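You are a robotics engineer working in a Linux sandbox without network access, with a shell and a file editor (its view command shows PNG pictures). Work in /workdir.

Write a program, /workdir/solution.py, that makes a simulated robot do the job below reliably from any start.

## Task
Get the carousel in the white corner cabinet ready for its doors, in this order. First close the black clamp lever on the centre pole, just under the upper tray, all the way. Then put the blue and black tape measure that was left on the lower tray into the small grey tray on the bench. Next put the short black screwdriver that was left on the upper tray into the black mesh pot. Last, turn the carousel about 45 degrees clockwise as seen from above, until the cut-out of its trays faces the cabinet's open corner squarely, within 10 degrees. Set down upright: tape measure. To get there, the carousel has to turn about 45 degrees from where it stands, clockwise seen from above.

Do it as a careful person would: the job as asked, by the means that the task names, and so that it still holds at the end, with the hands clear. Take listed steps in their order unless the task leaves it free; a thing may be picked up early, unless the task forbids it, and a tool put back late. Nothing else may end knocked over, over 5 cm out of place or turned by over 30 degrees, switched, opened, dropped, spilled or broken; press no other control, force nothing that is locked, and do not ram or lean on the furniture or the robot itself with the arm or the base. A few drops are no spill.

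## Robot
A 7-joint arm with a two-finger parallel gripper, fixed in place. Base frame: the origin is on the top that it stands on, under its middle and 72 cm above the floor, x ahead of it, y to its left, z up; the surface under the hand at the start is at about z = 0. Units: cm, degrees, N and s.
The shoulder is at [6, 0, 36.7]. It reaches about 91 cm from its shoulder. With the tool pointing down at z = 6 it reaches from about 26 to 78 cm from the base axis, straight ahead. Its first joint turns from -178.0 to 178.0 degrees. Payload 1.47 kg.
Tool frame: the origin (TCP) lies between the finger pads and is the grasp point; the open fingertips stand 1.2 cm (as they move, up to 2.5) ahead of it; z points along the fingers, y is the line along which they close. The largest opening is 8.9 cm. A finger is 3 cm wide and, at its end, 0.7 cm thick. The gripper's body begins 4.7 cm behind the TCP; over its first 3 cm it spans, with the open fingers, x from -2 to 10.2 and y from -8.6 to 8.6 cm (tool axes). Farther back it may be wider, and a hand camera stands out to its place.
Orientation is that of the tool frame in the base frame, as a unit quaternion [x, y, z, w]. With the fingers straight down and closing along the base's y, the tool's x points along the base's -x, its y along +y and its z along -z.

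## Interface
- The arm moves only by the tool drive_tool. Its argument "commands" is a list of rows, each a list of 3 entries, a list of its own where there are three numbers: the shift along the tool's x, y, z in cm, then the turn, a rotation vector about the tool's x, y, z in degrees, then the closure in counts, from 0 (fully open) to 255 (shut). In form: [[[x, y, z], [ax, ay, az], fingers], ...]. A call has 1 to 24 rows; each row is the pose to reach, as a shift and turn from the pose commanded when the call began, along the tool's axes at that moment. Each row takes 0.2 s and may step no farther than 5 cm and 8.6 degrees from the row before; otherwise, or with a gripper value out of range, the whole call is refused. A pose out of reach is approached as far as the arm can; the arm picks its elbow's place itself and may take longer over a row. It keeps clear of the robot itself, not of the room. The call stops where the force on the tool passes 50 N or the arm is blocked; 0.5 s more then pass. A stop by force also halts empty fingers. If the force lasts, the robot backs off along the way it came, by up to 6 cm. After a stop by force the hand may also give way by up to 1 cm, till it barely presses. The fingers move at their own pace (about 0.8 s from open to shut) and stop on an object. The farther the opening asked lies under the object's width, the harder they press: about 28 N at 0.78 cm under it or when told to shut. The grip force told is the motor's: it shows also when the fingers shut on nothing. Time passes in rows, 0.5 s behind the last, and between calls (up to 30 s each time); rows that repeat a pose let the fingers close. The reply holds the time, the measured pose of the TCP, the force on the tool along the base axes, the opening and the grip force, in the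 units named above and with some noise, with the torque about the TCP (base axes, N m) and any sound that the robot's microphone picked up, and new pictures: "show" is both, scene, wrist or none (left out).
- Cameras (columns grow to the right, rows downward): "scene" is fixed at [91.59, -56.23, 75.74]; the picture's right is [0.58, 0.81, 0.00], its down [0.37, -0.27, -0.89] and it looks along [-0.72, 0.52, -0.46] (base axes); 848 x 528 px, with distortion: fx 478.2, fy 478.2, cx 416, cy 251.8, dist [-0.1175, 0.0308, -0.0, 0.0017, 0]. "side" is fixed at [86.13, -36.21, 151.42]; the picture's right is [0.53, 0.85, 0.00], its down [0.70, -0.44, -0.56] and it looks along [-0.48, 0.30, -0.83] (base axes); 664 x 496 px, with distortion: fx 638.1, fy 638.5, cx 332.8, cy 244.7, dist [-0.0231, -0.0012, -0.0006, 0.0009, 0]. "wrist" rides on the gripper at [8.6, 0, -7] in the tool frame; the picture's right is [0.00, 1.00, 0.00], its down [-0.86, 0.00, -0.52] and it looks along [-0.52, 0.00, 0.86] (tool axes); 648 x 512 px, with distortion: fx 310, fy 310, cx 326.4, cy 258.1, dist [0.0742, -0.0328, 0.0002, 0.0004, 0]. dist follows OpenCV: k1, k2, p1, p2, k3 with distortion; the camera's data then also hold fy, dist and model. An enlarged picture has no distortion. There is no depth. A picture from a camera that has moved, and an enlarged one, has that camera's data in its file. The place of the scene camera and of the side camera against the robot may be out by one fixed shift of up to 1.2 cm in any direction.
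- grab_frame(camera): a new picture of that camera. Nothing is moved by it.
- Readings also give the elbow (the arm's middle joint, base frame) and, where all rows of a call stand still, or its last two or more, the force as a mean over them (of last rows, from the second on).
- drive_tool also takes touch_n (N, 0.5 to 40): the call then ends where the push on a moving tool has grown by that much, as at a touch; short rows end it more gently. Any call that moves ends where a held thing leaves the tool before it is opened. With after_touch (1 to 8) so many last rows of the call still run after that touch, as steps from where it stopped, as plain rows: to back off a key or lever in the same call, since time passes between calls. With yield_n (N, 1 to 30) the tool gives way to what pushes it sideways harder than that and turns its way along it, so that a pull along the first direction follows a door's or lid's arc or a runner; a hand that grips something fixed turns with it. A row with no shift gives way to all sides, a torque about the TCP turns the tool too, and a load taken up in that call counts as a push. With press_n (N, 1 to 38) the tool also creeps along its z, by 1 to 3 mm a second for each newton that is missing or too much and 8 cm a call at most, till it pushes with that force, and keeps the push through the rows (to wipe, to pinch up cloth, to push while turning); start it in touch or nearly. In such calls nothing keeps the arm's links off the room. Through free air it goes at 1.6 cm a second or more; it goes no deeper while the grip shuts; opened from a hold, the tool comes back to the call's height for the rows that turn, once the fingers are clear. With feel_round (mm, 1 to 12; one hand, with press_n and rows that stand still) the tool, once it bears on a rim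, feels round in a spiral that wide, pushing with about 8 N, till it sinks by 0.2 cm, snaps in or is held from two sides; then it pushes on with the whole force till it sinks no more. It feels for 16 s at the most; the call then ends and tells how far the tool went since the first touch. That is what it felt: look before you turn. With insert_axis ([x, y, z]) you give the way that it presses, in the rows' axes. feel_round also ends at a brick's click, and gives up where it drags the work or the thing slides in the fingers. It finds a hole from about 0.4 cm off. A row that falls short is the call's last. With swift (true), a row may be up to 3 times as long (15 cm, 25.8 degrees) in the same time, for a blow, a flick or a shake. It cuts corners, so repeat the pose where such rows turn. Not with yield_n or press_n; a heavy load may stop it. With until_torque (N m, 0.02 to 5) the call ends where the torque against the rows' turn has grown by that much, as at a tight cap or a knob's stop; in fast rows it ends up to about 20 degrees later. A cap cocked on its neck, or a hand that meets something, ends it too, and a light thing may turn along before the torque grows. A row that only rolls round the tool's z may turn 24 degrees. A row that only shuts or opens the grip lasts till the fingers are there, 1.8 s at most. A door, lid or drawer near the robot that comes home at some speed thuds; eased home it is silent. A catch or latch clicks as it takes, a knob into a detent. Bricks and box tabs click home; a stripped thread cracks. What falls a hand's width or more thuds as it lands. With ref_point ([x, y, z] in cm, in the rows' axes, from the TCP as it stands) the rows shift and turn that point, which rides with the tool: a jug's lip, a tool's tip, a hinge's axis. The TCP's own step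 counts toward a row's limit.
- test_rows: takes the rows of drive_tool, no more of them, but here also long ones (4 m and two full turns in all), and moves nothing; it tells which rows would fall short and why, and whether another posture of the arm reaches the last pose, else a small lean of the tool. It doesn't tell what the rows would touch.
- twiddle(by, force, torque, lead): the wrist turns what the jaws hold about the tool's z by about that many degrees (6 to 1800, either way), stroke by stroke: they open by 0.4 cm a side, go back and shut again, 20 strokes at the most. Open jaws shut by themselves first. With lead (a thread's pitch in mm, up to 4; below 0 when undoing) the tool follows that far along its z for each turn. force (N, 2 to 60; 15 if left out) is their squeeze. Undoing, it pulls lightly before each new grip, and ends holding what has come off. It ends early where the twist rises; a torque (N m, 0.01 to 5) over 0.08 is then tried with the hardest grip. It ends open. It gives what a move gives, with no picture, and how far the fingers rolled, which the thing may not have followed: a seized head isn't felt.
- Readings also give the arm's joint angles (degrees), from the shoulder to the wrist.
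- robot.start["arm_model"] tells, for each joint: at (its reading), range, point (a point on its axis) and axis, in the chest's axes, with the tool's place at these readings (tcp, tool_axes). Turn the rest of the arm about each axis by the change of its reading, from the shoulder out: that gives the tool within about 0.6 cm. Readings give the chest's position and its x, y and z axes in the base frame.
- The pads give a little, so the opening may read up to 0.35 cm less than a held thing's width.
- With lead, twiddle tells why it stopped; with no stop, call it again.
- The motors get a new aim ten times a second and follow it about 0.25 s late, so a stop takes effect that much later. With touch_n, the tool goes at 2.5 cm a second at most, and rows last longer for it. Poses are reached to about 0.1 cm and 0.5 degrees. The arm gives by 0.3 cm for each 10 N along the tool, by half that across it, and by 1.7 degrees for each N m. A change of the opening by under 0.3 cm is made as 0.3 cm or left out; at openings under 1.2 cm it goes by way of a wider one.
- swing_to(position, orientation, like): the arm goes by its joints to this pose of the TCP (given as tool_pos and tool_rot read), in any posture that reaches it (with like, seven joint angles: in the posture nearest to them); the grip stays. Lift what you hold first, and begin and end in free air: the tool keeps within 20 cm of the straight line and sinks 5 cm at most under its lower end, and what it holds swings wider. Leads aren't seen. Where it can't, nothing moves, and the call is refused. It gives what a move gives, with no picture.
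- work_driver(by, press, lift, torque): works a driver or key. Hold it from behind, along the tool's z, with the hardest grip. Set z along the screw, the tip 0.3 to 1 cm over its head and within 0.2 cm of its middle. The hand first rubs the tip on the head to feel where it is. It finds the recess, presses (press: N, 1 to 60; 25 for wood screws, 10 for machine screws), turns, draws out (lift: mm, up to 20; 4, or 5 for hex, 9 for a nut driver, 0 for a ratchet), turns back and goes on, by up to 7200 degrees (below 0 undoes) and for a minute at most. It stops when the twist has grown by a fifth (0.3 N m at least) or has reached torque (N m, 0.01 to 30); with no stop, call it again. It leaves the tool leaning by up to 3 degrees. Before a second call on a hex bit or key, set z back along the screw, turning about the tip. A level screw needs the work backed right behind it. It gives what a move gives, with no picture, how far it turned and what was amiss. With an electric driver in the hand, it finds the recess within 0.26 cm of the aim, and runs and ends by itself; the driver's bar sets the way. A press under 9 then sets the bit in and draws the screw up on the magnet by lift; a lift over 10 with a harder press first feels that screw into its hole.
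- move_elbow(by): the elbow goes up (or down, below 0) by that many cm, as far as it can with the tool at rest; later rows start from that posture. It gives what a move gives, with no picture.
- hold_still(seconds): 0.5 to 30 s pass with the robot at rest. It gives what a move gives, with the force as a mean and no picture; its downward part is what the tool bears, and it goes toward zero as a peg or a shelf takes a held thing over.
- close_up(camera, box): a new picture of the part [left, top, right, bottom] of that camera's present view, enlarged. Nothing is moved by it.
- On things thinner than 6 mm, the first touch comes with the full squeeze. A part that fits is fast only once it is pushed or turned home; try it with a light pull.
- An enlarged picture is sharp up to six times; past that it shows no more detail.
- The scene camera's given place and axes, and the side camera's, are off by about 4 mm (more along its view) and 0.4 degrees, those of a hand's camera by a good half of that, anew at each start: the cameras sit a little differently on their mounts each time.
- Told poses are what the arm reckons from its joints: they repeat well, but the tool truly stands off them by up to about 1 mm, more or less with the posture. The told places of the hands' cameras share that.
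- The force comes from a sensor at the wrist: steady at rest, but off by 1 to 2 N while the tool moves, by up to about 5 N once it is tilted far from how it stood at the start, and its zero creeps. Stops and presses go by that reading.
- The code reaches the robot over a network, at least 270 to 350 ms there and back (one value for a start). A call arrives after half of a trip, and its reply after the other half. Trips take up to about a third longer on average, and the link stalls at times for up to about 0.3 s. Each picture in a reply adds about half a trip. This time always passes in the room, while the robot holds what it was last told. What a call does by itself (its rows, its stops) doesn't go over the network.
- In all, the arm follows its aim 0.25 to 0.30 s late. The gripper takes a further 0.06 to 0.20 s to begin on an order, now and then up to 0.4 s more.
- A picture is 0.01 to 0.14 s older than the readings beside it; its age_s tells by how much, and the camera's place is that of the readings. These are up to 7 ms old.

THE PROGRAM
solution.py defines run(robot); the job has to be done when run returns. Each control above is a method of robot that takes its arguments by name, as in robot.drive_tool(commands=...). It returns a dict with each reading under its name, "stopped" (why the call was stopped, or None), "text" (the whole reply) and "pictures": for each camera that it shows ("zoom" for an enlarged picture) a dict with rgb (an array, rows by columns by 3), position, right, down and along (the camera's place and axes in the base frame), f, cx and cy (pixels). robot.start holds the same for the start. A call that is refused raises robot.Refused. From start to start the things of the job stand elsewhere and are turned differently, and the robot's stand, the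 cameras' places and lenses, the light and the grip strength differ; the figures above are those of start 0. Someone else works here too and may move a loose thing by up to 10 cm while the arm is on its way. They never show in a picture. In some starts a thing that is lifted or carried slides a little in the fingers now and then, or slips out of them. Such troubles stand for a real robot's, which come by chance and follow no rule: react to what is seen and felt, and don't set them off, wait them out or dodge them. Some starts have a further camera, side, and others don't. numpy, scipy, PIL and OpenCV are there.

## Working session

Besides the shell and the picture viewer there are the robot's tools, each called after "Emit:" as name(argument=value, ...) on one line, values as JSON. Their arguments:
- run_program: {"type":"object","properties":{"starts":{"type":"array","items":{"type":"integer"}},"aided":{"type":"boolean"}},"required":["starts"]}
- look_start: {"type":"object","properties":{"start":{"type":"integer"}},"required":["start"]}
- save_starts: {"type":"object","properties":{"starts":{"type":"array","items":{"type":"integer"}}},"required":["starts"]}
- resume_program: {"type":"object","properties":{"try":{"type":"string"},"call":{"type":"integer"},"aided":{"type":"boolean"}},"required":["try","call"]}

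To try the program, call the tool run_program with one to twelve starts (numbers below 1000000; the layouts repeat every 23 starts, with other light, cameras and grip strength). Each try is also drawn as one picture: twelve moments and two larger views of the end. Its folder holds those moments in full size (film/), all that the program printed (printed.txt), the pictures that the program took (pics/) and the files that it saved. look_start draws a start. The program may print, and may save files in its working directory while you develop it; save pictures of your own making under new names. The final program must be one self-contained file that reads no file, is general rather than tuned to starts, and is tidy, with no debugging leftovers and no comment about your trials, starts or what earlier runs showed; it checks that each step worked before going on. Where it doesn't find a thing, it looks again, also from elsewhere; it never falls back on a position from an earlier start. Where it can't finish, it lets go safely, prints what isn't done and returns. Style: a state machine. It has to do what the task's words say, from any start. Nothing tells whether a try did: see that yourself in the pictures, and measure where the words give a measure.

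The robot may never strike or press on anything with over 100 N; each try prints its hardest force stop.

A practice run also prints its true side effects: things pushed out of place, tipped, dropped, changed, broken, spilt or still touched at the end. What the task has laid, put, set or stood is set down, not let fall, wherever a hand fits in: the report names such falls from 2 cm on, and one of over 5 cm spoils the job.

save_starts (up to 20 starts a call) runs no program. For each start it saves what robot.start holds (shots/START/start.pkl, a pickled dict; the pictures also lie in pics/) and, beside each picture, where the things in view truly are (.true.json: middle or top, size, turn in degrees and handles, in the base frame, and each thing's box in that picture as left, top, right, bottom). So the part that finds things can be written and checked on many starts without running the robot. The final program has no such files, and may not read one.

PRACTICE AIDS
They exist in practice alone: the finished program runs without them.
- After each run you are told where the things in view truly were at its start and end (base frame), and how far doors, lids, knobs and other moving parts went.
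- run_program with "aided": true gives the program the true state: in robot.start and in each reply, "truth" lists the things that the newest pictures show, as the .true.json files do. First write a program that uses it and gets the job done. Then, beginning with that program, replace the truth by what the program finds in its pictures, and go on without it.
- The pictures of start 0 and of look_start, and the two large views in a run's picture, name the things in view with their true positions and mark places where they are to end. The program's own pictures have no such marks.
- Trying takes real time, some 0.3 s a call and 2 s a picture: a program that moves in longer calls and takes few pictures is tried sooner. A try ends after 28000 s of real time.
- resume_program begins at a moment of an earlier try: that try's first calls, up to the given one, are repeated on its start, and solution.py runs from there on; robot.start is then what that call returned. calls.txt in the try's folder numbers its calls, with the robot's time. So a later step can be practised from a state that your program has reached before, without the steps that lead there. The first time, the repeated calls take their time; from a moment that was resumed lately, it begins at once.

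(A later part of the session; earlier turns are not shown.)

View /workdir/m.png

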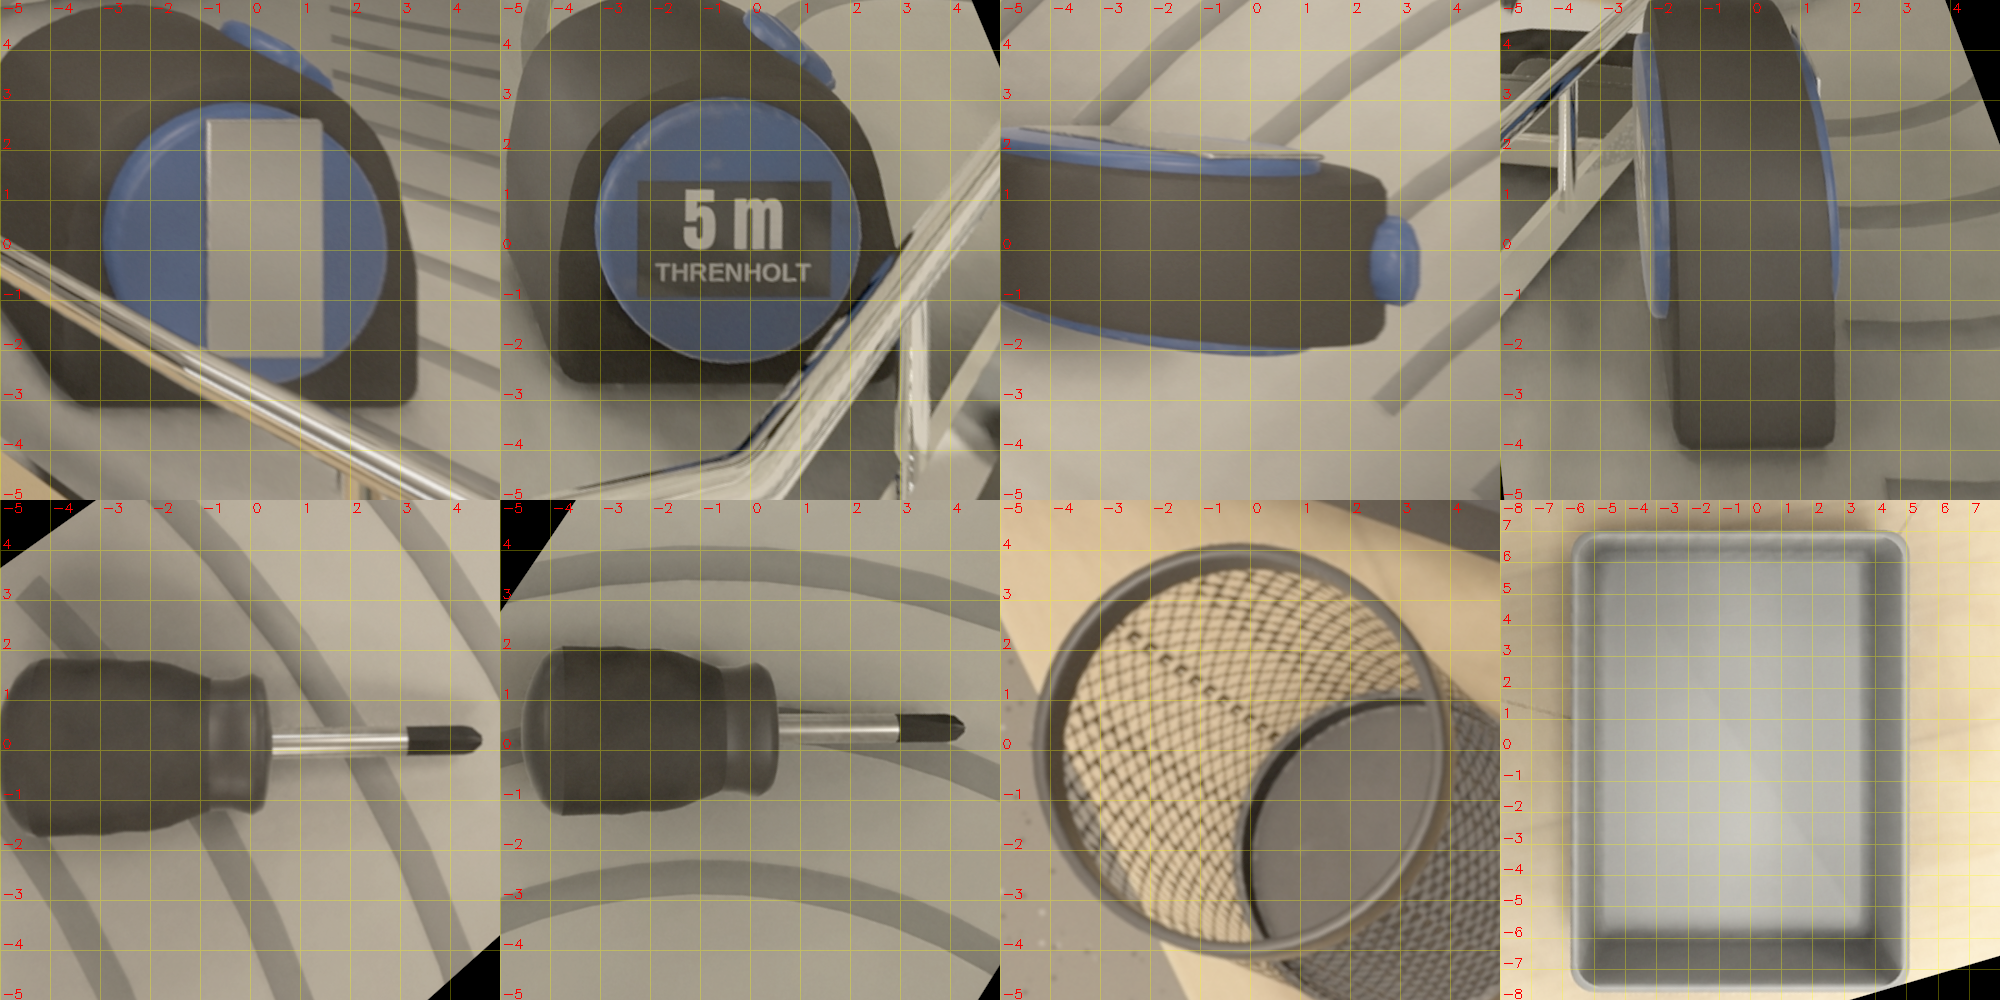

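```bash
cd /workdir; ls; ls src dev runs; wc -l src/*.py dev/*.py; cat src/a_geom.py src/b_shapes.py
```

```text
dev
m.png
m0.png
m1.png
m2.png
m3.png
m7.png
m_003_start4.png
m_003_start5.png
m_side.png
m_wrist.png
pics
runs
shots
solution.py
src
start0
summ.py
dev:
dbg.py
e1.py
e2.py
e3.py
fake.py
kin.py
log.pkl
mk.sh
t1.py
u.py
v1.py
v2.py
v3.py

runs:
003_start4
003_start5
004_start5
005_start5
006_start0
006_start7

src:
a_geom.py
b_shapes.py
c_plan.py
d_vision.py
e_motion.py
  116 src/a_geom.py
   90 src/b_shapes.py
  242 src/c_plan.py
   46 src/d_vision.py
  117 src/e_motion.py
   29 dev/dbg.py
   27 dev/e1.py
   34 dev/e2.py
   18 dev/e3.py
   21 dev/fake.py
   53 dev/kin.py
   12 dev/t1.py
   61 dev/u.py
   16 dev/v1.py
   15 dev/v2.py
   10 dev/v3.py
  907 total
"""Get the corner cabinet's carousel ready for its doors.

A state machine closes the clamp lever, moves the tape measure to the grey tray and the
screwdriver to the mesh pot, and turns the carousel square. The program knows the shapes of
the things and of the arm; where they are it finds in its pictures. Units: cm, degrees, N.
"""
import itertools

import cv2
import numpy as np
from scipy.optimize import least_squares, minimize
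from scipy.spatial.transform import Rotation

X, Y, Z = np.eye(3)


# ---------------------------------------------------------------- geometry

def unit(v):
    v = np.asarray(v, float)
    return v / np.linalg.norm(v, axis=-1, keepdims=True)


def rot(axis, degrees):
    """Rotation matrix about an axis, or a stack of them for an array of angles."""
    x, y, z = unit(axis)
    k = np.array([[0, -z, y], [z, 0, -x], [-y, x, 0]])
    a = np.radians(degrees)[..., None, None]
    return np.eye(3) + np.sin(a) * k + (1 - np.cos(a)) * (k @ k)


def heading(degrees):
    a = np.radians(degrees)
    return np.stack([np.cos(a), np.sin(a), np.zeros_like(a)], -1)


def bearing(v):
    return np.degrees(np.arctan2(v[1], v[0]))


def wrap(degrees, period=360):
    return (degrees + period / 2) % period - period / 2


def frame(origin, axes=np.eye(3)):
    pose = np.eye(4)
    pose[:3, :3], pose[:3, 3] = axes, origin
    return pose


def flat_frame(x, y, yaw, z=0.0):
    return frame([x, y, z], rot(Z, yaw))


def tool_frame(tcp, along, closing):
    """Tool pose whose fingers point along one direction and close along another."""
    z = unit(along)
    y = unit(closing - z * (closing @ z))
    return frame(tcp, np.column_stack([np.cross(y, z), y, z]))


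def shifted(pose, by):
    return frame(pose[:3, 3] + by, pose[:3, :3])


def backed_off(pose, by):
    return shifted(pose, -by * pose[:3, 2])


def to_base(pose, points):
    return np.asarray(points, float) @ pose[:3, :3].T + pose[:3, 3]


def to_local(pose, points):
    return (np.asarray(points, float) - pose[:3, 3]) @ pose[:3, :3]


def offset(a, b):
    """Shift and rotation vector that lead from pose a to pose b, in a's axes."""
    step = np.linalg.inv(a) @ b
    return step[:3, 3], Rotation.from_matrix(step[:3, :3]).as_rotvec(degrees=True)


def between(a, b, step=1.5, turn=5.0):
    """Poses along the straight way from a to b, without a."""
    shift, spin = offset(a, b)
    n = int(np.ceil(max(np.linalg.norm(shift) / step, np.linalg.norm(spin) / turn, 1)))
    return [a @ frame(shift * t, Rotation.from_rotvec(spin * t, degrees=True).as_matrix())
            for t in np.arange(1, n + 1) / n]


def arc(radius, first, last, count, z=0.0):
    return radius * heading(np.linspace(first, last, count)) + z * Z


def beyond(*excess):
    """Signed distance to a solid from the amounts by which each of its sides is passed."""
    outside = np.sqrt(sum(np.maximum(e, 0) ** 2 for e in excess))
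    return outside + np.minimum(np.maximum.reduce(excess), 0)


def box_distance(p, low, high):
    return beyond(*[np.maximum(low[i] - p[..., i], p[..., i] - high[i]) for i in range(3)])


def post_distance(p, x, y, radius, low, high):
    return beyond(np.hypot(p[..., 0] - x, p[..., 1] - y) - radius,
                  np.maximum(low - p[..., 2], p[..., 2] - high))


def rod_distance(p, a, b, radius):
    a, b = np.asarray(a, float), np.asarray(b, float)
    t = np.clip((p - a) @ (b - a) / ((b - a) @ (b - a)), 0, 1)
    return np.linalg.norm(p - a - t[..., None] * (b - a), axis=-1) - radius


# ---------------------------------------------------------------- shapes
# Cabinet frame: origin on the bench under the pole, x out through the open corner.
# Carousel frame: the same origin, x through the middle of the trays' cut-out.

LOWER_TRAY, UPPER_TRAY = 9.4, 40.9
TRAY_RADIUS, TRAY_DEPTH, RAIL_HEIGHT = 40.7, 2.3, 4.3
RIB_RADII, RIB_END = np.arange(9.0, 37.1, 3.5), 49.7
POLE_RADIUS = 1.25
PANEL_INNER, PANEL_OUTER, PANEL_FRONT, PANEL_BACK, PANEL_TOP = 41.9, 43.7, 8.9, -44.0, 85.0
LEVER_BEARING, LEVER_PIVOT, LEVER_TRAVEL = -93.0, np.array([7.4, 34.6]), 70.0
LEVER_SPINE = np.array([[7.6, 34.6], [8.1, 31.3], [10.3, 28.2], [13.9, 26.9]])
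BIN_HALF, BIN_HEIGHT, BIN_FLOOR = np.array([5.2, 7.2]), 4.6, 0.3
POT_RADIUS, POT_HEIGHT, POT_FLOOR = 4.0, 9.8, 0.5
STAND_LOW, STAND_HIGH, MAST = (-14, -13.2, 0), (14, 21.2, 10), (-9.5, 16.5)

# Along the bench's edges, from the pole: its front edge, and room kept for the doors and tools.
BENCH_EDGE, DOOR_TOP = 78.0, 6.3
BENCH_CLUTTER = [((-17, 55, 0), (50.5, 137, DOOR_TOP)), ((26, 55, 0), (34, 62, 11)), ((-1, 55, 0), (7, 62, 11)),
                 ((39, 21, 0), (47, 49, 5.5)), ((-60, 44, 0), (-17, 140, 10))]


def tray_outline():
    """The rim of a carousel tray, in the carousel frame."""
    edge = [(3.9, 3.9), (6.5, 3.9), (19.5, 9.3), (34.0, 9.3), (36.6, 8.8), (38.8, 7.2), (40.2, 4.6)]
    half = np.column_stack([edge, np.zeros(len(edge))]) @ rot(Z, -45).T
    half = np.vstack([half, arc(TRAY_RADIUS, -43, -180, 56)])
    return np.vstack([half, half[-2:0:-1] * [1, -1, 1]])


def rim_distance_map(reach=70, cell=0.2):
    size = int(2 * reach / cell) + 1
    inside = np.zeros((size, size), np.uint8)
    cv2.fillPoly(inside, [np.round((tray_outline()[:, :2] + reach) / cell).astype(np.int32)], 1)
    table = cell * (cv2.distanceTransform(1 - inside, cv2.DIST_L2, 5)
                    - cv2.distanceTransform(inside, cv2.DIST_L2, 5))

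    def look_up(p):
        i = np.clip((p[..., :2] + reach) / cell + 0.5, 0, size - 1).astype(int)
        return table[i[..., 1], i[..., 0]]
    return look_up


rim_distance = rim_distance_map()


def lever_points(points, opening):
    """Points (radius, height) of the open lever at another opening, in the carousel frame."""
    a = np.radians(LEVER_TRAVEL - opening)
    turn = np.array([[np.cos(a), np.sin(a)], [-np.sin(a), np.cos(a)]])
    r, z = ((np.asarray(points) - LEVER_PIVOT) @ turn.T + LEVER_PIVOT).T
    return r[..., None] * heading(LEVER_BEARING) + z[..., None] * Z


# Balls that cover the arm's links, with all joints at zero: link, x, y, z, radius.
LINK_BALLS = np.array([
    (0, 6, 0, 14, 5.0), (0, 6, 0, 19, 4.8), (0, 6, 0, 24, 4.8), (0, 6, 0, 29, 4.9),
    (0, 6, -1, 36, 5.1), (0, 6, 3, 36.7, 5.0),
    (1, 6, 7.3, 36.7, 5.4), (1, 6, 7.3, 42, 5.3), (1, 6, 7.3, 47, 5.2), (1, 6, 0, 47, 4.9),
    (1, 6, 0, 52, 4.6), (1, 6, 0, 56, 4.5),
    (2, 6.8, 0, 60, 4.5), (2, 9, 1, 63.5, 4.5), (2, 11.25, 1.5, 66, 4.8), (2, 11.25, -3, 66, 4.4),
    (3, 11.25, -7.3, 66, 4.7), (3, 7.4, -7.2, 70, 4.2), (3, 3.5, -6.6, 74, 4.6), (3, 3.5, -3, 74, 4.3),
    (3, 3.5, 0.3, 74, 4.6), (3, 3.5, 0, 79, 4.4), (3, 3.5, 0, 83, 4.4),
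    (4, 3.5, -0.5, 86.5, 4.4), (4, 3.5, -4.5, 90.5, 3.9), (4, 3.5, -6.6, 95, 3.7),
    (4, 3.5, -6.2, 100.25, 4.4), (4, 3.5, -2.5, 100.25, 4.1),
    (5, 3.5, 0.3, 100.25, 4.3), (5, -0.4, 0, 100.6, 4.1), (5, -4.2, 0, 100.3, 4.4), (5, -3.6, 0, 104.5, 4.2)])

# Balls that cover the gripper's body and what is mounted on it, in the tool frame.
BODY_BALLS = np.array(
    [(0, 0, -16.5, 4.0), (0, -4.4, -16.5, 1.4), (-4.2, 0, -8.8, 1.9), (-4.2, 0, -10.8, 1.9),
     (9.3, 0, -8.2, 2.4), (6.2, 0, -10.6, 1.3)]
    + [(0, y, -13, 3.8) for y in (-1.2, 1.2)] + [(0, y, -9.7, 3.2) for y in (-2.1, 2.1)]
    + [(x, y, -6.3, 1.9) for x in (-0.9, 0.9) for y in (-3.5, -1.2, 1.2, 3.5)])
FULL_OPENING = 8.89


def finger_reach(opening):
    """How far the fingertips stand ahead of the TCP."""
    return np.interp(opening, [0, 3.7, 6.0, 7.5, FULL_OPENING], [2.5, 2.4, 2.1, 1.7, 1.2])


def finger_balls(opening):
    half, tip = opening / 2, finger_reach(opening)
    knee = [np.interp(opening, [0, 3.7, FULL_OPENING], v) for v in ([4.3, 6.0, 7.8], [-4.4, -5.0, -6.8])]
    balls = [(x, half + 0.33, tip - back, 0.4) for x in (-1.25, 1.25) for back in (0.35, 1.5, 2.6, 3.7)]
    balls += [(0, half + 0.33, tip - 0.35, 0.4), (0, half + 0.6, tip - 1.4, 0.8), (0, half + 0.6, tip - 2.9, 0.8)]
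    balls += [(x, half + 0.9, tip - 4.6, 0.9) for x in (-0.7, 0.7)]
    balls += [(0, half + 2.4, tip - 6.0, 1.2), (0, *knee, 1.2)]
    return np.vstack([balls, np.array(balls) * [1, -1, 1, 1]])
```

```bash
cd /workdir; cat src/c_plan.py src/d_vision.py src/e_motion.py
```

```text
# ---------------------------------------------------------------- planning

class Room:
    """What the arm has to keep clear of. Things are named so that a step can leave some out."""

    def __init__(self):
        self.cabinet = None
        self.turn = 0.0
        self.lever_opening = LEVER_TRAVEL
        self.things = {}

    @property
    def carousel(self):
        return self.cabinet @ flat_frame(0, 0, self.turn)

    def over_bench(self, points):
        """How far points lie inside the bench's front edge."""
        return BENCH_EDGE - to_local(self.cabinet, points) @ heading(-45)

    def distance(self, points, without=()):
        c = to_local(self.cabinet, points)
        mirrored = np.stack([c[..., 0], np.abs(c[..., 1]), c[..., 2]], -1) @ rot(Z, -45)
        bench = c @ rot(Z, -45)
        parts = [
            c[..., 2],
            box_distance(points, STAND_LOW, STAND_HIGH),
            post_distance(points, *MAST, 3.0, 0, 92),
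            post_distance(points, MAST[0] + 4, MAST[1] - 1, 8.0, 76, 92),
            box_distance(mirrored, (PANEL_BACK, PANEL_INNER, 0), (PANEL_FRONT, PANEL_OUTER, PANEL_TOP)),
            box_distance(mirrored, (PANEL_BACK, -3, 82), (PANEL_FRONT, PANEL_OUTER, PANEL_TOP)),
            box_distance(mirrored, (PANEL_BACK, -3, 0), (PANEL_FRONT, PANEL_OUTER, 2.5)),
            post_distance(c, 0, 0, 27, 77.5, PANEL_TOP),
            post_distance(c, 0, 0, 3.2, 70, PANEL_TOP)]
        parts += [box_distance(bench, low, high) for low, high in BENCH_CLUTTER]
        if "hub" not in without:
            parts += [post_distance(c, 0, 0, POLE_RADIUS + 0.1, 0, PANEL_TOP),
                      post_distance(c, 0, 0, 3.6, 29, 39), post_distance(c, 0, 0, 6.0, 32, 39),
                      post_distance(c, 0, 0, 8.6, 34, 39)]
        t = to_local(self.carousel, points)
        if "trays" not in without:
            rim, z = rim_distance(t), t[..., 2]
            for level in (LOWER_TRAY, UPPER_TRAY):
                parts += [beyond(rim, np.maximum(level - TRAY_DEPTH - z, z - level)),
                          beyond(np.abs(rim + 0.9) - 0.9, np.maximum(level - z, z - level - RAIL_HEIGHT - 0.5))]
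        if "lever" not in without:
            spine = lever_points(LEVER_SPINE, self.lever_opening)
            parts += [rod_distance(t, a, b, 1.0) for a, b in zip(spine, spine[1:])]
        parts += [distance(points) for name, distance in self.things.items() if name not in without]
        return np.minimum.reduce(parts)


class Arm:
    """Kinematics, from the robot's own arm model. All methods take stacks of postures."""

    def __init__(self, start):
        model = start["arm_model"]
        points, axes = np.array(model["point"], float), unit(model["axis"])
        tcp, tool = np.array(model["tcp"], float), np.array(model["tool_axes"], float).T
        for i in range(7):
            back = rot(axes[i], -model["at"][i])
            points[i + 1:] = (points[i + 1:] - points[i]) @ back.T + points[i]
            axes[i + 1:] = axes[i + 1:] @ back.T
            tcp, tool = back @ (tcp - points[i]) + points[i], back @ tool
        chest = np.array(start["chest position"], float)
        self.points, self.axes = points + chest, axes
        self.tool = frame(tcp + chest, Rotation.from_matrix(tool).as_matrix())
        self.low, self.high = np.array(model["range"], float).T + [[4], [-4]]

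    def links(self, q):
        q = np.atleast_2d(q)
        joints = np.tile(np.eye(4), (7, len(q), 1, 1))
        for i in range(7):
            turn = rot(self.axes[i], q[:, i])
            joints[i, :, :3, :3], joints[i, :, :3, 3] = turn, self.points[i] - turn @ self.points[i]
            if i:
                joints[i] = joints[i - 1] @ joints[i]
        return joints

    def pose(self, q):
        return self.links(q)[6] @ self.tool

    def reach(self, poses, seeds, rounds=40):
        """Postures near the seeds that reach the poses, and which of them do."""
        q = np.array(np.atleast_2d(seeds), float)
        poses = np.broadcast_to(poses, (len(q), 4, 4))
        left = np.arange(len(q))
        for _ in range(rounds):
            links = self.links(q[left])
            tool, goal = links[6] @ self.tool, poses[left]
            spin = Rotation.from_matrix(goal[:, :3, :3] @ tool[:, :3, :3].transpose(0, 2, 1)).as_rotvec()
            error = np.hstack([goal[:, :3, 3] - tool[:, :3, 3], 25 * spin])
            size = np.linalg.norm(error, axis=1)
            axes = np.einsum("knij,kj->nki", links[..., :3, :3], self.axes)
            at = np.einsum("knij,kj->nki", links[..., :3, :3], self.points) + links[..., :3, 3].transpose(1, 0, 2)
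            jacobian = np.concatenate([np.cross(axes, tool[:, None, :3, 3] - at), 25 * axes], 2)
            normal = jacobian.transpose(0, 2, 1) @ jacobian + (0.5 + size)[:, None, None] * np.eye(6)
            step = np.degrees(jacobian @ np.linalg.solve(normal, error[..., None]))[..., 0]
            step *= np.minimum(1, 30 / (np.abs(step).max(1, keepdims=True) + 1e-9))
            q[left] = np.clip(q[left] + step, self.low, self.high)
            left = left[size > 0.03]
            if not len(left):
                break
        reached = np.ones(len(q), bool)
        reached[left] = False
        return q, reached


class Planner:
    """Finds postures and joint paths that keep the arm, the hand and its load in free air."""

    ARM_MARGIN, BODY_MARGIN = 1.5, 0.5
    JOINT_WEIGHT = np.array([1.2, 1.2, 1.0, 1.0, 0.6, 0.6, 0.3])

    def __init__(self, arm, room):
        self.arm, self.room = arm, room
        self.random = np.random.default_rng(0)
        self.link = LINK_BALLS[:, 0].astype(int)
        z = LINK_BALLS[:, 3]
        self.folding = np.nonzero((self.link[:, None] <= 1) & (z[None] > 78) & (z[None] - z[:, None] > 33))

    def hand_balls(self, opening, load):
        body = BODY_BALLS + [0, 0, 0, self.BODY_MARGIN]
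        return np.vstack([body, finger_balls(opening)] + ([] if load is None else [load]))

    def hand_clearance(self, poses, opening, load=None, without=()):
        balls, poses = self.hand_balls(opening, load), np.asarray(poses)
        points = balls[:, :3] @ poses[..., :3, :3].swapaxes(-1, -2) + poses[..., None, :3, 3]
        return (self.room.distance(points, without) - balls[:, 3]).min(-1)

    def arm_clearance(self, q, opening, load=None):
        """Room left round the links, and between the robot's own parts."""
        links = self.arm.links(q)
        own = links[self.link]
        points = (np.einsum("knij,kj->kni", own[..., :3, :3], LINK_BALLS[:, 1:4]) + own[..., :3, 3]).swapaxes(0, 1)
        radius, moving = LINK_BALLS[:, 4], self.link > 0
        gaps = [self.room.distance(points[:, moving]) - radius[moving] - self.ARM_MARGIN]
        i, j = self.folding
        gaps.append(np.linalg.norm(points[:, i] - points[:, j], axis=-1) - radius[i] - radius[j] - 1.0)
        tool = links[6] @ self.arm.tool
        balls = self.hand_balls(opening, load)
        balls = balls[(balls[:, 3] > 0.7) & (balls[:, 2] > -12)]
        local = (points[:, self.link <= 3] - tool[:, None, :3, 3]) @ tool[:, :3, :3]
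        square = (local ** 2).sum(-1)[..., None] + (balls[:, :3] ** 2).sum(-1) - 2 * local @ balls[:, :3].T
        gaps.append((np.sqrt(np.maximum(square, 0)) - balls[:, 3]).min(-1) - radius[self.link <= 3] - 1.5)
        return np.hstack(gaps).min(1)

    def clearance(self, q, opening, load=None, without=()):
        return np.minimum(self.arm_clearance(q, opening, load),
                          self.hand_clearance(self.arm.pose(q), opening, load, without))

    def effort(self, a, b):
        return np.linalg.norm((a - b) * self.JOINT_WEIGHT, axis=-1)

    def follow(self, q, poses, opening, load=None):
        """Drive postures through tool poses as the arm would: last postures and least clearance."""
        q = np.atleast_2d(q)
        least = np.full(len(q), np.inf)
        for pose in poses:
            after, reached = self.arm.reach(pose, q, 8)
            smooth = reached & (np.abs(after - q).max(1) < 20)
            limits = np.minimum(after - self.arm.low, self.arm.high - after).min(1) / 2 - 0.5
            least = np.minimum(least, np.minimum(self.arm_clearance(after, opening, load), limits))
            least[~smooth] = -9
            q = after
        return q, least

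    def postures(self, poses, near, opening, load=None, tries=24):
        """Postures that reach the poses with the links clear, and the index of each one's pose."""
        poses = np.asarray(poses).reshape(-1, 4, 4)
        index = np.repeat(np.arange(len(poses)), tries)
        wrist = poses[index, :3, 3] - 24 * poses[index, :3, 2] - self.arm.points[0]
        seeds = self.random.uniform([-70, -30, -110, 30, -170, -60, -170], [70, 100, 110, 160, 170, 150, 170],
                                    (len(index), 7))
        seeds[:, 0] += bearing(wrist.T)
        seeds[::6] = near + self.random.normal(0, 15, seeds[::6].shape)
        seeds[::tries] = near
        q, good = self.arm.reach(poses[index], np.clip(seeds, self.arm.low, self.arm.high))
        good &= (np.abs(q[:, 0]) < 150) & (np.abs(q[:, 2]) < 140) & (q[:, 1] > -60) & (q[:, 3] > 22)
        q, index = q[good], index[good]
        good = self.arm_clearance(q, opening, load) > 0
        return q[good], index[good]

    def path(self, start, goal, opening, load=None, allowed=None, margin=2.0, rounds=500):
        """Joint waypoints from start to goal, or None. Near its ends the margin tapers."""
        ends = np.array([start, goal], float)
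        spare = np.minimum(self.clearance(ends, opening, load) - 0.15, margin)

        def free_run(a, b):
            """The share of the way from a to b that is free."""
            n = int(self.effort(a, b) / 2.0) + 2
            q = a + np.linspace(0, 1, n + 1)[1:, None] * (b - a)
            needed = np.minimum(margin, (spare + 0.04 * self.effort(q[:, None], ends)).min(1))
            good = self.clearance(q, opening, load) >= needed
            if allowed:
                good &= allowed(self.arm.pose(q))
            return 1.0 if good.all() else max(np.argmin(good) - 1, 0) / n

        way = list(ends) if free_run(*ends) == 1 else self.connect(ends, free_run, rounds)
        return None if way is None else self.shorten(way, free_run)

    def connect(self, ends, free_run, rounds):
        """Grow a random tree from each end until the two meet."""
        nodes, parents = [[ends[0]], [ends[1]]], [[None], [None]]

        def grow(side, target, longest):
            lengths = self.effort(np.array(nodes[side]), target)
            i = int(np.argmin(lengths))
            step = (target - nodes[side][i]) * min(1, longest / (lengths[i] + 1e-9))
            share = free_run(nodes[side][i], nodes[side][i] + step)
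            if share:
                nodes[side].append(nodes[side][i] + share * step)
                parents[side].append(i)
            return share

        def branch(side):
            i = len(nodes[side]) - 1
            while i is not None:
                yield nodes[side][i]
                i = parents[side][i]

        for k in range(rounds):
            side = k % 2
            middle = ends[0] + self.random.uniform() * (ends[1] - ends[0])
            target = middle + self.random.normal(0, self.random.uniform(12, 30 + k / 8), 7)
            if grow(side, np.clip(target, self.arm.low, self.arm.high), 45):
                if grow(1 - side, nodes[side][-1], np.inf) == 1:
                    return list(branch(0))[::-1] + list(branch(1))[1:]
        return None

    def shorten(self, way, free_run):
        for _ in range(40 if len(way) > 2 else 0):
            i, j = np.sort(self.random.choice(len(way) - 1, 2, replace=False))
            a, b = (way[k] + self.random.uniform() * (way[k + 1] - way[k]) for k in (i, j))
            if free_run(a, b) == 1:
                way = way[:i + 1] + [a, b] + way[j + 1:]
        short, i = [way[0]], 0
        while i < len(way) - 1:
            i = next(j for j in range(len(way) - 1, i, -1) if j == i + 1 or free_run(way[i], way[j]) == 1)
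            short.append(way[i])
        return short


# ---------------------------------------------------------------- seeing

class View:
    """A picture with its camera."""

    def __init__(self, picture):
        self.rgb = np.asarray(picture["rgb"], np.float32)
        self.gray = self.rgb.mean(2)
        self.pose = frame(picture["position"], np.column_stack([picture[k] for k in ("right", "down", "along")]))
        self.eye, self.f = self.pose[:3, 3], picture["f"]
        self.scale = np.array([self.f, picture.get("fy", self.f)])
        self.centre = np.array([picture["cx"], picture["cy"]])
        self.dist = np.array(picture.get("dist", np.zeros(5)), float)

    def depth(self, points):
        return (points - self.eye) @ self.pose[:3, 2]

    def project(self, points):
        """Pixels of points; those behind the camera land far outside the picture."""
        p = to_local(self.pose, points)
        depth = np.maximum(p[..., 2], 1e-3)
        x, y = p[..., 0] / depth, p[..., 1] / depth
        k1, k2, p1, p2, k3 = self.dist
        r2 = np.minimum(x * x + y * y, 2.2)
        gain = 1 + r2 * (k1 + r2 * (k2 + r2 * k3))
        xy = np.clip(x * y, -2, 2)
        bent = np.stack([x * gain + 2 * p1 * xy + p2 * (r2 + 2 * np.minimum(x * x, 2)),
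                         y * gain + 2 * p2 * xy + p1 * (r2 + 2 * np.minimum(y * y, 2))], -1)
        return np.clip(bent * self.scale + self.centre, -9000, 9000)

    def inside(self, pixels, border=2):
        return ((pixels >= border) & (pixels < np.array(self.gray.shape[::-1]) - 1 - border)).all(-1)

    def shows(self, points, border=2):
        return self.inside(self.project(points), border)

    def rays(self, pixels):
        matrix = np.array([[self.scale[0], 0, self.centre[0]], [0, self.scale[1], self.centre[1]], [0, 0, 1]])
        flat = cv2.undistortPoints(np.asarray(pixels, float).reshape(-1, 1, 2), matrix, self.dist)[:, 0]
        return unit(np.column_stack([flat, np.ones(len(flat))]) @ self.pose[:3, :3].T)

    def on_level(self, pixels, z):
        rays = self.rays(pixels)
        return self.eye + rays * (z - self.eye[2]) / rays[:, 2:]


# ---------------------------------------------------------------- moving

class Setback(Exception):
    """A step did not work out; the state machine decides what follows."""


class Slipped(Setback):
    """The held thing has left the fingers."""


class Hand:
    """Moves the robot and keeps its latest readings."""

    def __init__(self, robot, planner):
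        self.robot, self.planner, self.arm = robot, planner, planner.arm
        self.counts, self.load, self.held_width = 0, None, None
        self.note(robot.start)
        wrist = robot.start["pictures"]["wrist"]
        self.camera = np.linalg.inv(self.pose) @ View(wrist).pose

    def note(self, reply):
        self.reply = reply
        self.q = np.array(reply["joint angles"], float)
        self.pose = frame(reply["tool_pos"], Rotation.from_quat(reply["tool_rot"]).as_matrix())
        self.opening = reply["grip_width"]
        self.force = np.array(reply["contact_force"], float)
        if self.held_width is not None and self.opening < 0.4 * self.held_width:
            self.load = self.held_width = None
            raise Slipped("the held thing left the fingers")
        return reply["stopped"]

    def look(self, camera="wrist"):
        return View(self.robot.grab_frame(camera=camera)["pictures"][camera])

    def zoom(self, view, point, radius, camera="wrist"):
        """An enlarged picture of a ball round a point; the view itself if that is out of it."""
        middle, depth = view.project(point), view.depth(point)
        if not view.shows(point):
            return view
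        size = np.array(view.gray.shape[::-1])
        half = np.clip(view.f * radius / depth / size[1], 1 / 12, 0.5) * size
        middle = np.clip(middle, half, size - half)
        box = [int(v) for v in (*(middle - half), *(middle + half))]
        return View(self.robot.close_up(camera=camera, box=box)["pictures"]["zoom"])

    def set_opening(self, opening):
        self.counts = int(np.clip(round(255 * (1 - opening / FULL_OPENING)), 0, 255))
        self.note(self.robot.drive_tool(commands=[[[0, 0, 0], [0, 0, 0], self.counts]]))

    def drive(self, poses, step=1.5, **options):
        """Drive the tool straight from pose to pose. Returns why it was stopped, or None."""
        rows = [p for a, b in zip([self.pose, *poses], poses) for p in between(a, b, step, 4 * step)]
        for i in range(0, len(rows), 23):
            commands = [[*(v.tolist() for v in offset(self.pose, p)), self.counts] for p in rows[i:i + 23]]
            try:
                stopped = self.note(self.robot.drive_tool(commands=commands + commands[-1:], **options))
            except self.robot.Refused as refusal:
                raise Setback(f"a move was refused: {refusal}") from refusal
            if stopped:
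                return stopped
        return None

    def swing(self, way):
        """Go along joint waypoints. Returns False if the arm strayed from them."""
        for a, b in zip(way, way[1:]):
            for q in self.legs(a, b):
                pose = self.arm.pose(q)[0]
                try:
                    stopped = self.note(self.robot.swing_to(
                        position=pose[:3, 3].tolist(), like=q.tolist(),
                        orientation=Rotation.from_matrix(pose[:3, :3]).as_quat().tolist()))
                except self.robot.Refused as refusal:
                    raise Setback(f"a swing was refused: {refusal}") from refusal
                if stopped:
                    raise Setback(f"a swing was stopped: {stopped}")
                if self.planner.effort(self.q, q) > 12:
                    return False
        return True

    def legs(self, a, b):
        """Split a joint move into legs on which the tool stays near the straight line."""
        tcp = self.arm.pose(np.linspace(a, b, 7))[:, :3, 3]
        bulge = np.linalg.norm(tcp - np.linspace(tcp[0], tcp[-1], 7), axis=1).max()
        if bulge < 4 and self.planner.effort(a, b) < 70:
            return [b]
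        return self.legs(a, (a + b) / 2) + self.legs((a + b) / 2, b)

    def go(self, postures, allowed=None):
        """Move to the first of the postures that a free path leads to; returns its index."""
        for margin, rounds in ((2.5, 250), (1.0, 600)):
            for i, goal in enumerate(postures[:4]):
                for _ in range(3):
                    way = self.planner.path(self.q, goal, self.opening, self.load, allowed, margin, rounds)
                    if way is None:
                        break
                    if self.swing(way) or self.planner.effort(self.q, goal) < 30:
                        return i
        raise Setback("no free path was found")

    def go_to_any(self, poses, allowed=None):
        """Move to whichever of the tool poses is easiest to reach with room to spare."""
        poses = np.array(poses)
        poses = poses[self.planner.hand_clearance(poses, self.opening, self.load) > 1.5]
        q, _ = self.planner.postures(poses, self.q, self.opening, self.load) if len(poses) else ([], [])
        if not len(q):
            raise Setback("no posture reaches the place")
        room = np.minimum(self.planner.clearance(q, self.opening, self.load), 3)
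        self.go(q[np.argsort(self.planner.effort(q, self.q) - 40 * room)], allowed)

    def look_from(self, eyes, target):
        """Point the wrist camera at the target from one of the places and take a picture."""
        cameras = [tool_frame(eye, target - eye, np.cross(target - eye, X + 0.3 * Y + 0.1 * Z)) for eye in eyes]
        self.go_to_any([camera @ flat_frame(0, 0, roll) @ np.linalg.inv(self.camera)
                        for camera in cameras for roll in range(0, 360, 30)])
        return self.look()
```

```bash
cd /workdir; cat dev/mk.sh dev/dbg.py dev/fake.py dev/u.py dev/e3.py
```

```text
#!/bin/bash
cd /workdir; cat src/[a-e]*.py dev/dbg.py dev/$1 > solution.py

import pickle,time
def truth_room(robot,room):
    T={t['name']:t for t in robot.start['truth']}
    C=T['carousel'];P=np.array(C['pivot'][:2]);h=np.array(C['handles'])[:,:2].mean(0)-P
    room.cabinet=flat_frame(P[0],P[1],round((bearing(h)-C['now'])/45)*45);room.turn=C['now']
    return T
class Tap:
    """logs every call"""
    def __init__(s,robot,verbose=True): s.r=robot;s.start=robot.start;s.Refused=robot.Refused;s.log=[];s.verbose=verbose;s.tag='';s.n=0
    def __getattr__(s,n):
        f=getattr(s.r,n)
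        def g(**k):
            s.n+=1
            try: r=f(**k)
            except s.Refused as e: print('  #%d REFUSED'%s.n,n,e); raise
            if s.verbose:
                if n=='swing_to': print('  #%d swing'%s.n,r['t'],np.round(k['like']).astype(int).tolist(),'dev %.1f'%np.abs(np.array(r['joint angles'])-k['like']).max(),r['tool_pos'],r['grip_width'],r['stopped'] or '')
                elif n in('drive_tool','hold_still'): print('  #%d'%s.n,n[:5],r['t'],len(k.get('commands',[])),r['tool_pos'],'F',r['contact_force'],'w',r['grip_width'],r['grasp_force'],r['stopped'] or '',[l for l in r['text'].split('\n') if 'sound' in l or 'hear' in l] or '')
            for c,p in r.get('pictures',{}).items():
                s.log.append(dict(tag=s.tag,cam=c,n=s.n,pic=p,truth=r.get('truth'),q=s.last['joint angles'],pos=s.last['tool_pos'],rot=s.last['tool_rot'],w=s.last['grip_width']) if hasattr(s,'last') else dict(tag=s.tag,cam=c,n=s.n,pic=p,truth=r.get('truth')))
            if 'tool_pos' in r: s.last=r
            return r
        return g
    def save(s): pickle.dump(s.log,open('log.pkl','wb'))
def truth_things(T,room):
    for n,k,r,h in(('tape measure','centre',4.2,3.6),('stubby screwdriver','centre',5,2),('pen pot','centre',4.2,5),('grey fittings tray','top',8.8,4.5)):
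        if n in T:
            p=T[n][k];room.things[n]=lambda x,p=p,r=r,h=h:post_distance(x,p[0],p[1],r,p[2]-h,p[2]+h)
import sys,time;sys.path.insert(0,'/workdir')
import u,numpy as np
from scipy.spatial.transform import Rotation
class Fake:
    class Refused(Exception):pass
    def __init__(s,n,S):
        s.start=u.start(n);s.start['truth']=list(u.truth(n).values());s.arm=S.Arm(s.start);s.q=np.array(s.start['joint angles']);s.w=8.89;s.t=0;s.S=S
    def rep(s):
        p=s.arm.pose(s.q)[0]
        return {'joint angles':s.q.tolist(),'tool_pos':np.round(p[:3,3],2).tolist(),'tool_rot':Rotation.from_matrix(p[:3,:3]).as_quat(),'grip_width':s.w,'grasp_force':0,'contact_force':[0,0,0],'stopped':None,'t':round(time.process_time(),1),'text':''}
    def swing_to(s,position,orientation,like): s.q=np.array(like);return s.rep()
    def drive_tool(s,commands,**k):
        p=s.arm.pose(s.q)[0]
        for a,b,c in commands:
            s.q=s.arm.reach(p@s.S.frame(a,Rotation.from_rotvec(b,degrees=True).as_matrix()),s.q)[0][0];s.w=8.89*(1-c/255)
        return s.rep()
    def grab_frame(s,camera): return {'pictures':{camera:s.start['pictures'][camera]}}
    def close_up(s,camera,box): return {'pictures':{'zoom':s.start['pictures'][camera]}}
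if __name__=='__main__':
    import solution as S
    for n in sys.argv[1:]: print('=====',n);S.run(Fake(int(n),S))
import pickle,json,numpy as np,cv2,glob,os
from scipy.spatial.transform import Rotation as R
np.set_printoptions(precision=2,suppress=True,linewidth=170)
def start(s): return pickle.load(open(f'/workdir/shots/{s}/start.pkl','rb'))
def truth(s):
    T={}
    for f in glob.glob(f'/workdir/shots/{s}/pics/*.true.json'):
        for t in json.load(open(f))['things']: T[t['name']]=t
    return T
def cab(s):
    C=truth(s%23)['carousel'];P=np.array(C['pivot'][:2]);h=np.array(C['handles'])[:,:2].mean(0)-P
    a=round((np.degrees(np.arctan2(h[1],h[0]))-45)/45)*45
    M=np.eye(4);M[:3,:3]=R.from_euler('z',a,degrees=True).as_matrix();M[:2,3]=P
    return M
def loadpic(f):
    c=json.load(open(f[:-4]+'.json'))
    for k in ('position','right','down','along','dist'):
        if k in c:c[k]=np.array(c[k],float)
    c['rgb']=cv2.imread(f)[:,:,::-1].copy();return c
def tocab(c,M):
    c=dict(c);Ri=M[:3,:3].T
    c['position']=Ri@(c['position']-M[:3,3])
    for k in('right','down','along'):c[k]=Ri@c[k]
    return c
def proj(c,P):
    v=np.asarray(P,float)-c['position'];z=v@c['along'];z=np.where(z<1e-3,np.nan,z)
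    x=v@c['right']/z;y=v@c['down']/z
    if 'dist' in c:
        k1,k2,p1,p2,k3=c['dist'];r2=x*x+y*y;r2=np.where(r2>2.2,np.nan,r2);g=1+r2*(k1+r2*(k2+r2*k3))
        x,y=x*g+2*p1*x*y+p2*(r2+2*x*x),y*g+p1*(r2+2*y*y)+2*p2*x*y
    return np.stack([c['cx']+c['f']*x,c['cy']+c.get('fy',c['f'])*y],-1)
def ray(c,uv):
    K=np.array([[c['f'],0,c['cx']],[0,c.get('fy',c['f']),c['cy']],[0,0,1]])
    n=cv2.undistortPoints(np.array(uv,float).reshape(-1,1,2),K,np.array(c.get('dist',np.zeros(5)),float)).reshape(-1,2)
    d=n[:,:1]*c['right']+n[:,1:]*c['down']+c['along'];return d/np.linalg.norm(d,axis=1,keepdims=True)
def onz(c,uv,z):
    d=ray(c,uv);return c['position']+d*((z-c['position'][2])/d[:,2:])
def tri(obs):
    A=np.zeros((3,3));b=np.zeros(3)
    for c,uv in obs:
        d=ray(c,uv)[0];Q=np.eye(3)-np.outer(d,d);A+=Q;b+=Q@c['position']
    p=np.linalg.solve(A,b);return p,[np.round(proj(c,p)-uv,1) for c,uv in obs]
def plane(c,o,a,b,ra,rb,res,grid=10,gamma=0.8):
    A,B=np.meshgrid(np.arange(ra[0],ra[1],res),np.arange(rb[1],rb[0],-res))
    uv=np.nan_to_num(proj(c,np.array(o)+A[...,None]*np.array(a)+B[...,None]*np.array(b)),nan=-9).astype(np.float32)
    im=cv2.remap(c['rgb'][:,:,::-1].copy(),uv[...,0],uv[...,1],cv2.INTER_LINEAR)
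    im=(255*(im/255.)**gamma).astype(np.uint8)
    if grid:
        o2=im.copy()
        for x in np.arange(np.ceil(ra[0]/grid)*grid,ra[1],grid):
            i=int(round((x-ra[0])/res));cv2.line(o2,(i,0),(i,9999),(0,255,255),1);cv2.putText(im,'%g'%x,(i+2,12),0,.45,(0,0,255),1);cv2.putText(o2,'%g'%x,(i+2,12),0,.45,(0,0,255),1)
        for y in np.arange(np.ceil(rb[0]/grid)*grid,rb[1],grid):
            i=int(round((rb[1]-y)/res));cv2.line(o2,(0,i),(9999,i),(0,255,255),1);cv2.putText(im,'%g'%y,(2,i-2),0,.45,(0,0,255),1);cv2.putText(o2,'%g'%y,(2,i-2),0,.45,(0,0,255),1)
        im=cv2.addWeighted(im,.7,o2,.3,0)
    return im
def top(c,z,rx,ry,res,**k): return plane(c,[0,0,z],[1,0,0],[0,1,0],rx,ry,res,**k)
def mont(ims,n,f,size=None):
    if size: ims=[cv2.resize(i,size,interpolation=cv2.INTER_AREA) for i in ims]
    ims=list(ims)
    while len(ims)%n: ims.append(ims[0]*0)
    cv2.imwrite(f,np.vstack([np.hstack(ims[i:i+n]) for i in range(0,len(ims),n)]))
def run(robot):
    robot=Tap(robot);room=Room();T=truth_room(robot,room);arm=Arm(robot.start);pl=Planner(arm,room);hand=Hand(robot,pl);truth_things(T,room)
    C=lambda *p: to_base(room.cabinet,p)
    print('start clearance',pl.clearance(hand.q,8.9))
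    try:
        robot.tag='upper';v=hand.look_from([C(42,0,72),C(42,-4,70)],C(18,-4,41))
        sd=np.array(T['stubby screwdriver']['centre']);hand.zoom(v,sd,7)
        robot.tag='sd';v=hand.look_from([sd+[0,0,20]+4*room.cabinet[:3,0]],sd);hand.zoom(v,sd,6)
        robot.tag='front';v=hand.look_from([C(58,10,55),C(60,14,55)],C(0,-3,40))
        robot.tag='lower';v=hand.look_from([C(50,4,33),C(52,8,33),C(48,8,32)],C(22,-6,12))
        tp=np.array(T['tape measure']['centre']);hand.zoom(v,tp,6);hand.zoom(v,C(6,-6,30),10)
        for a in (-10,40):
            robot.tag='tape';v=hand.look_from([tp+room.cabinet[:3,:3]@heading(a+k)*22+[0,0,h] for k in(0,10) for h in (12,15)],tp);hand.zoom(v,tp,6)
        robot.tag='bench';b=room.cabinet@flat_frame(0,0,-45)
        v=hand.look_from([to_base(b,[60,72,48])],to_base(b,[65,68,0]))
        for n,k in(('pen pot','centre'),('grey fittings tray','top')):
            p=np.array(T[n][k]);hand.zoom(v,p,10)
    finally: robot.save()
```

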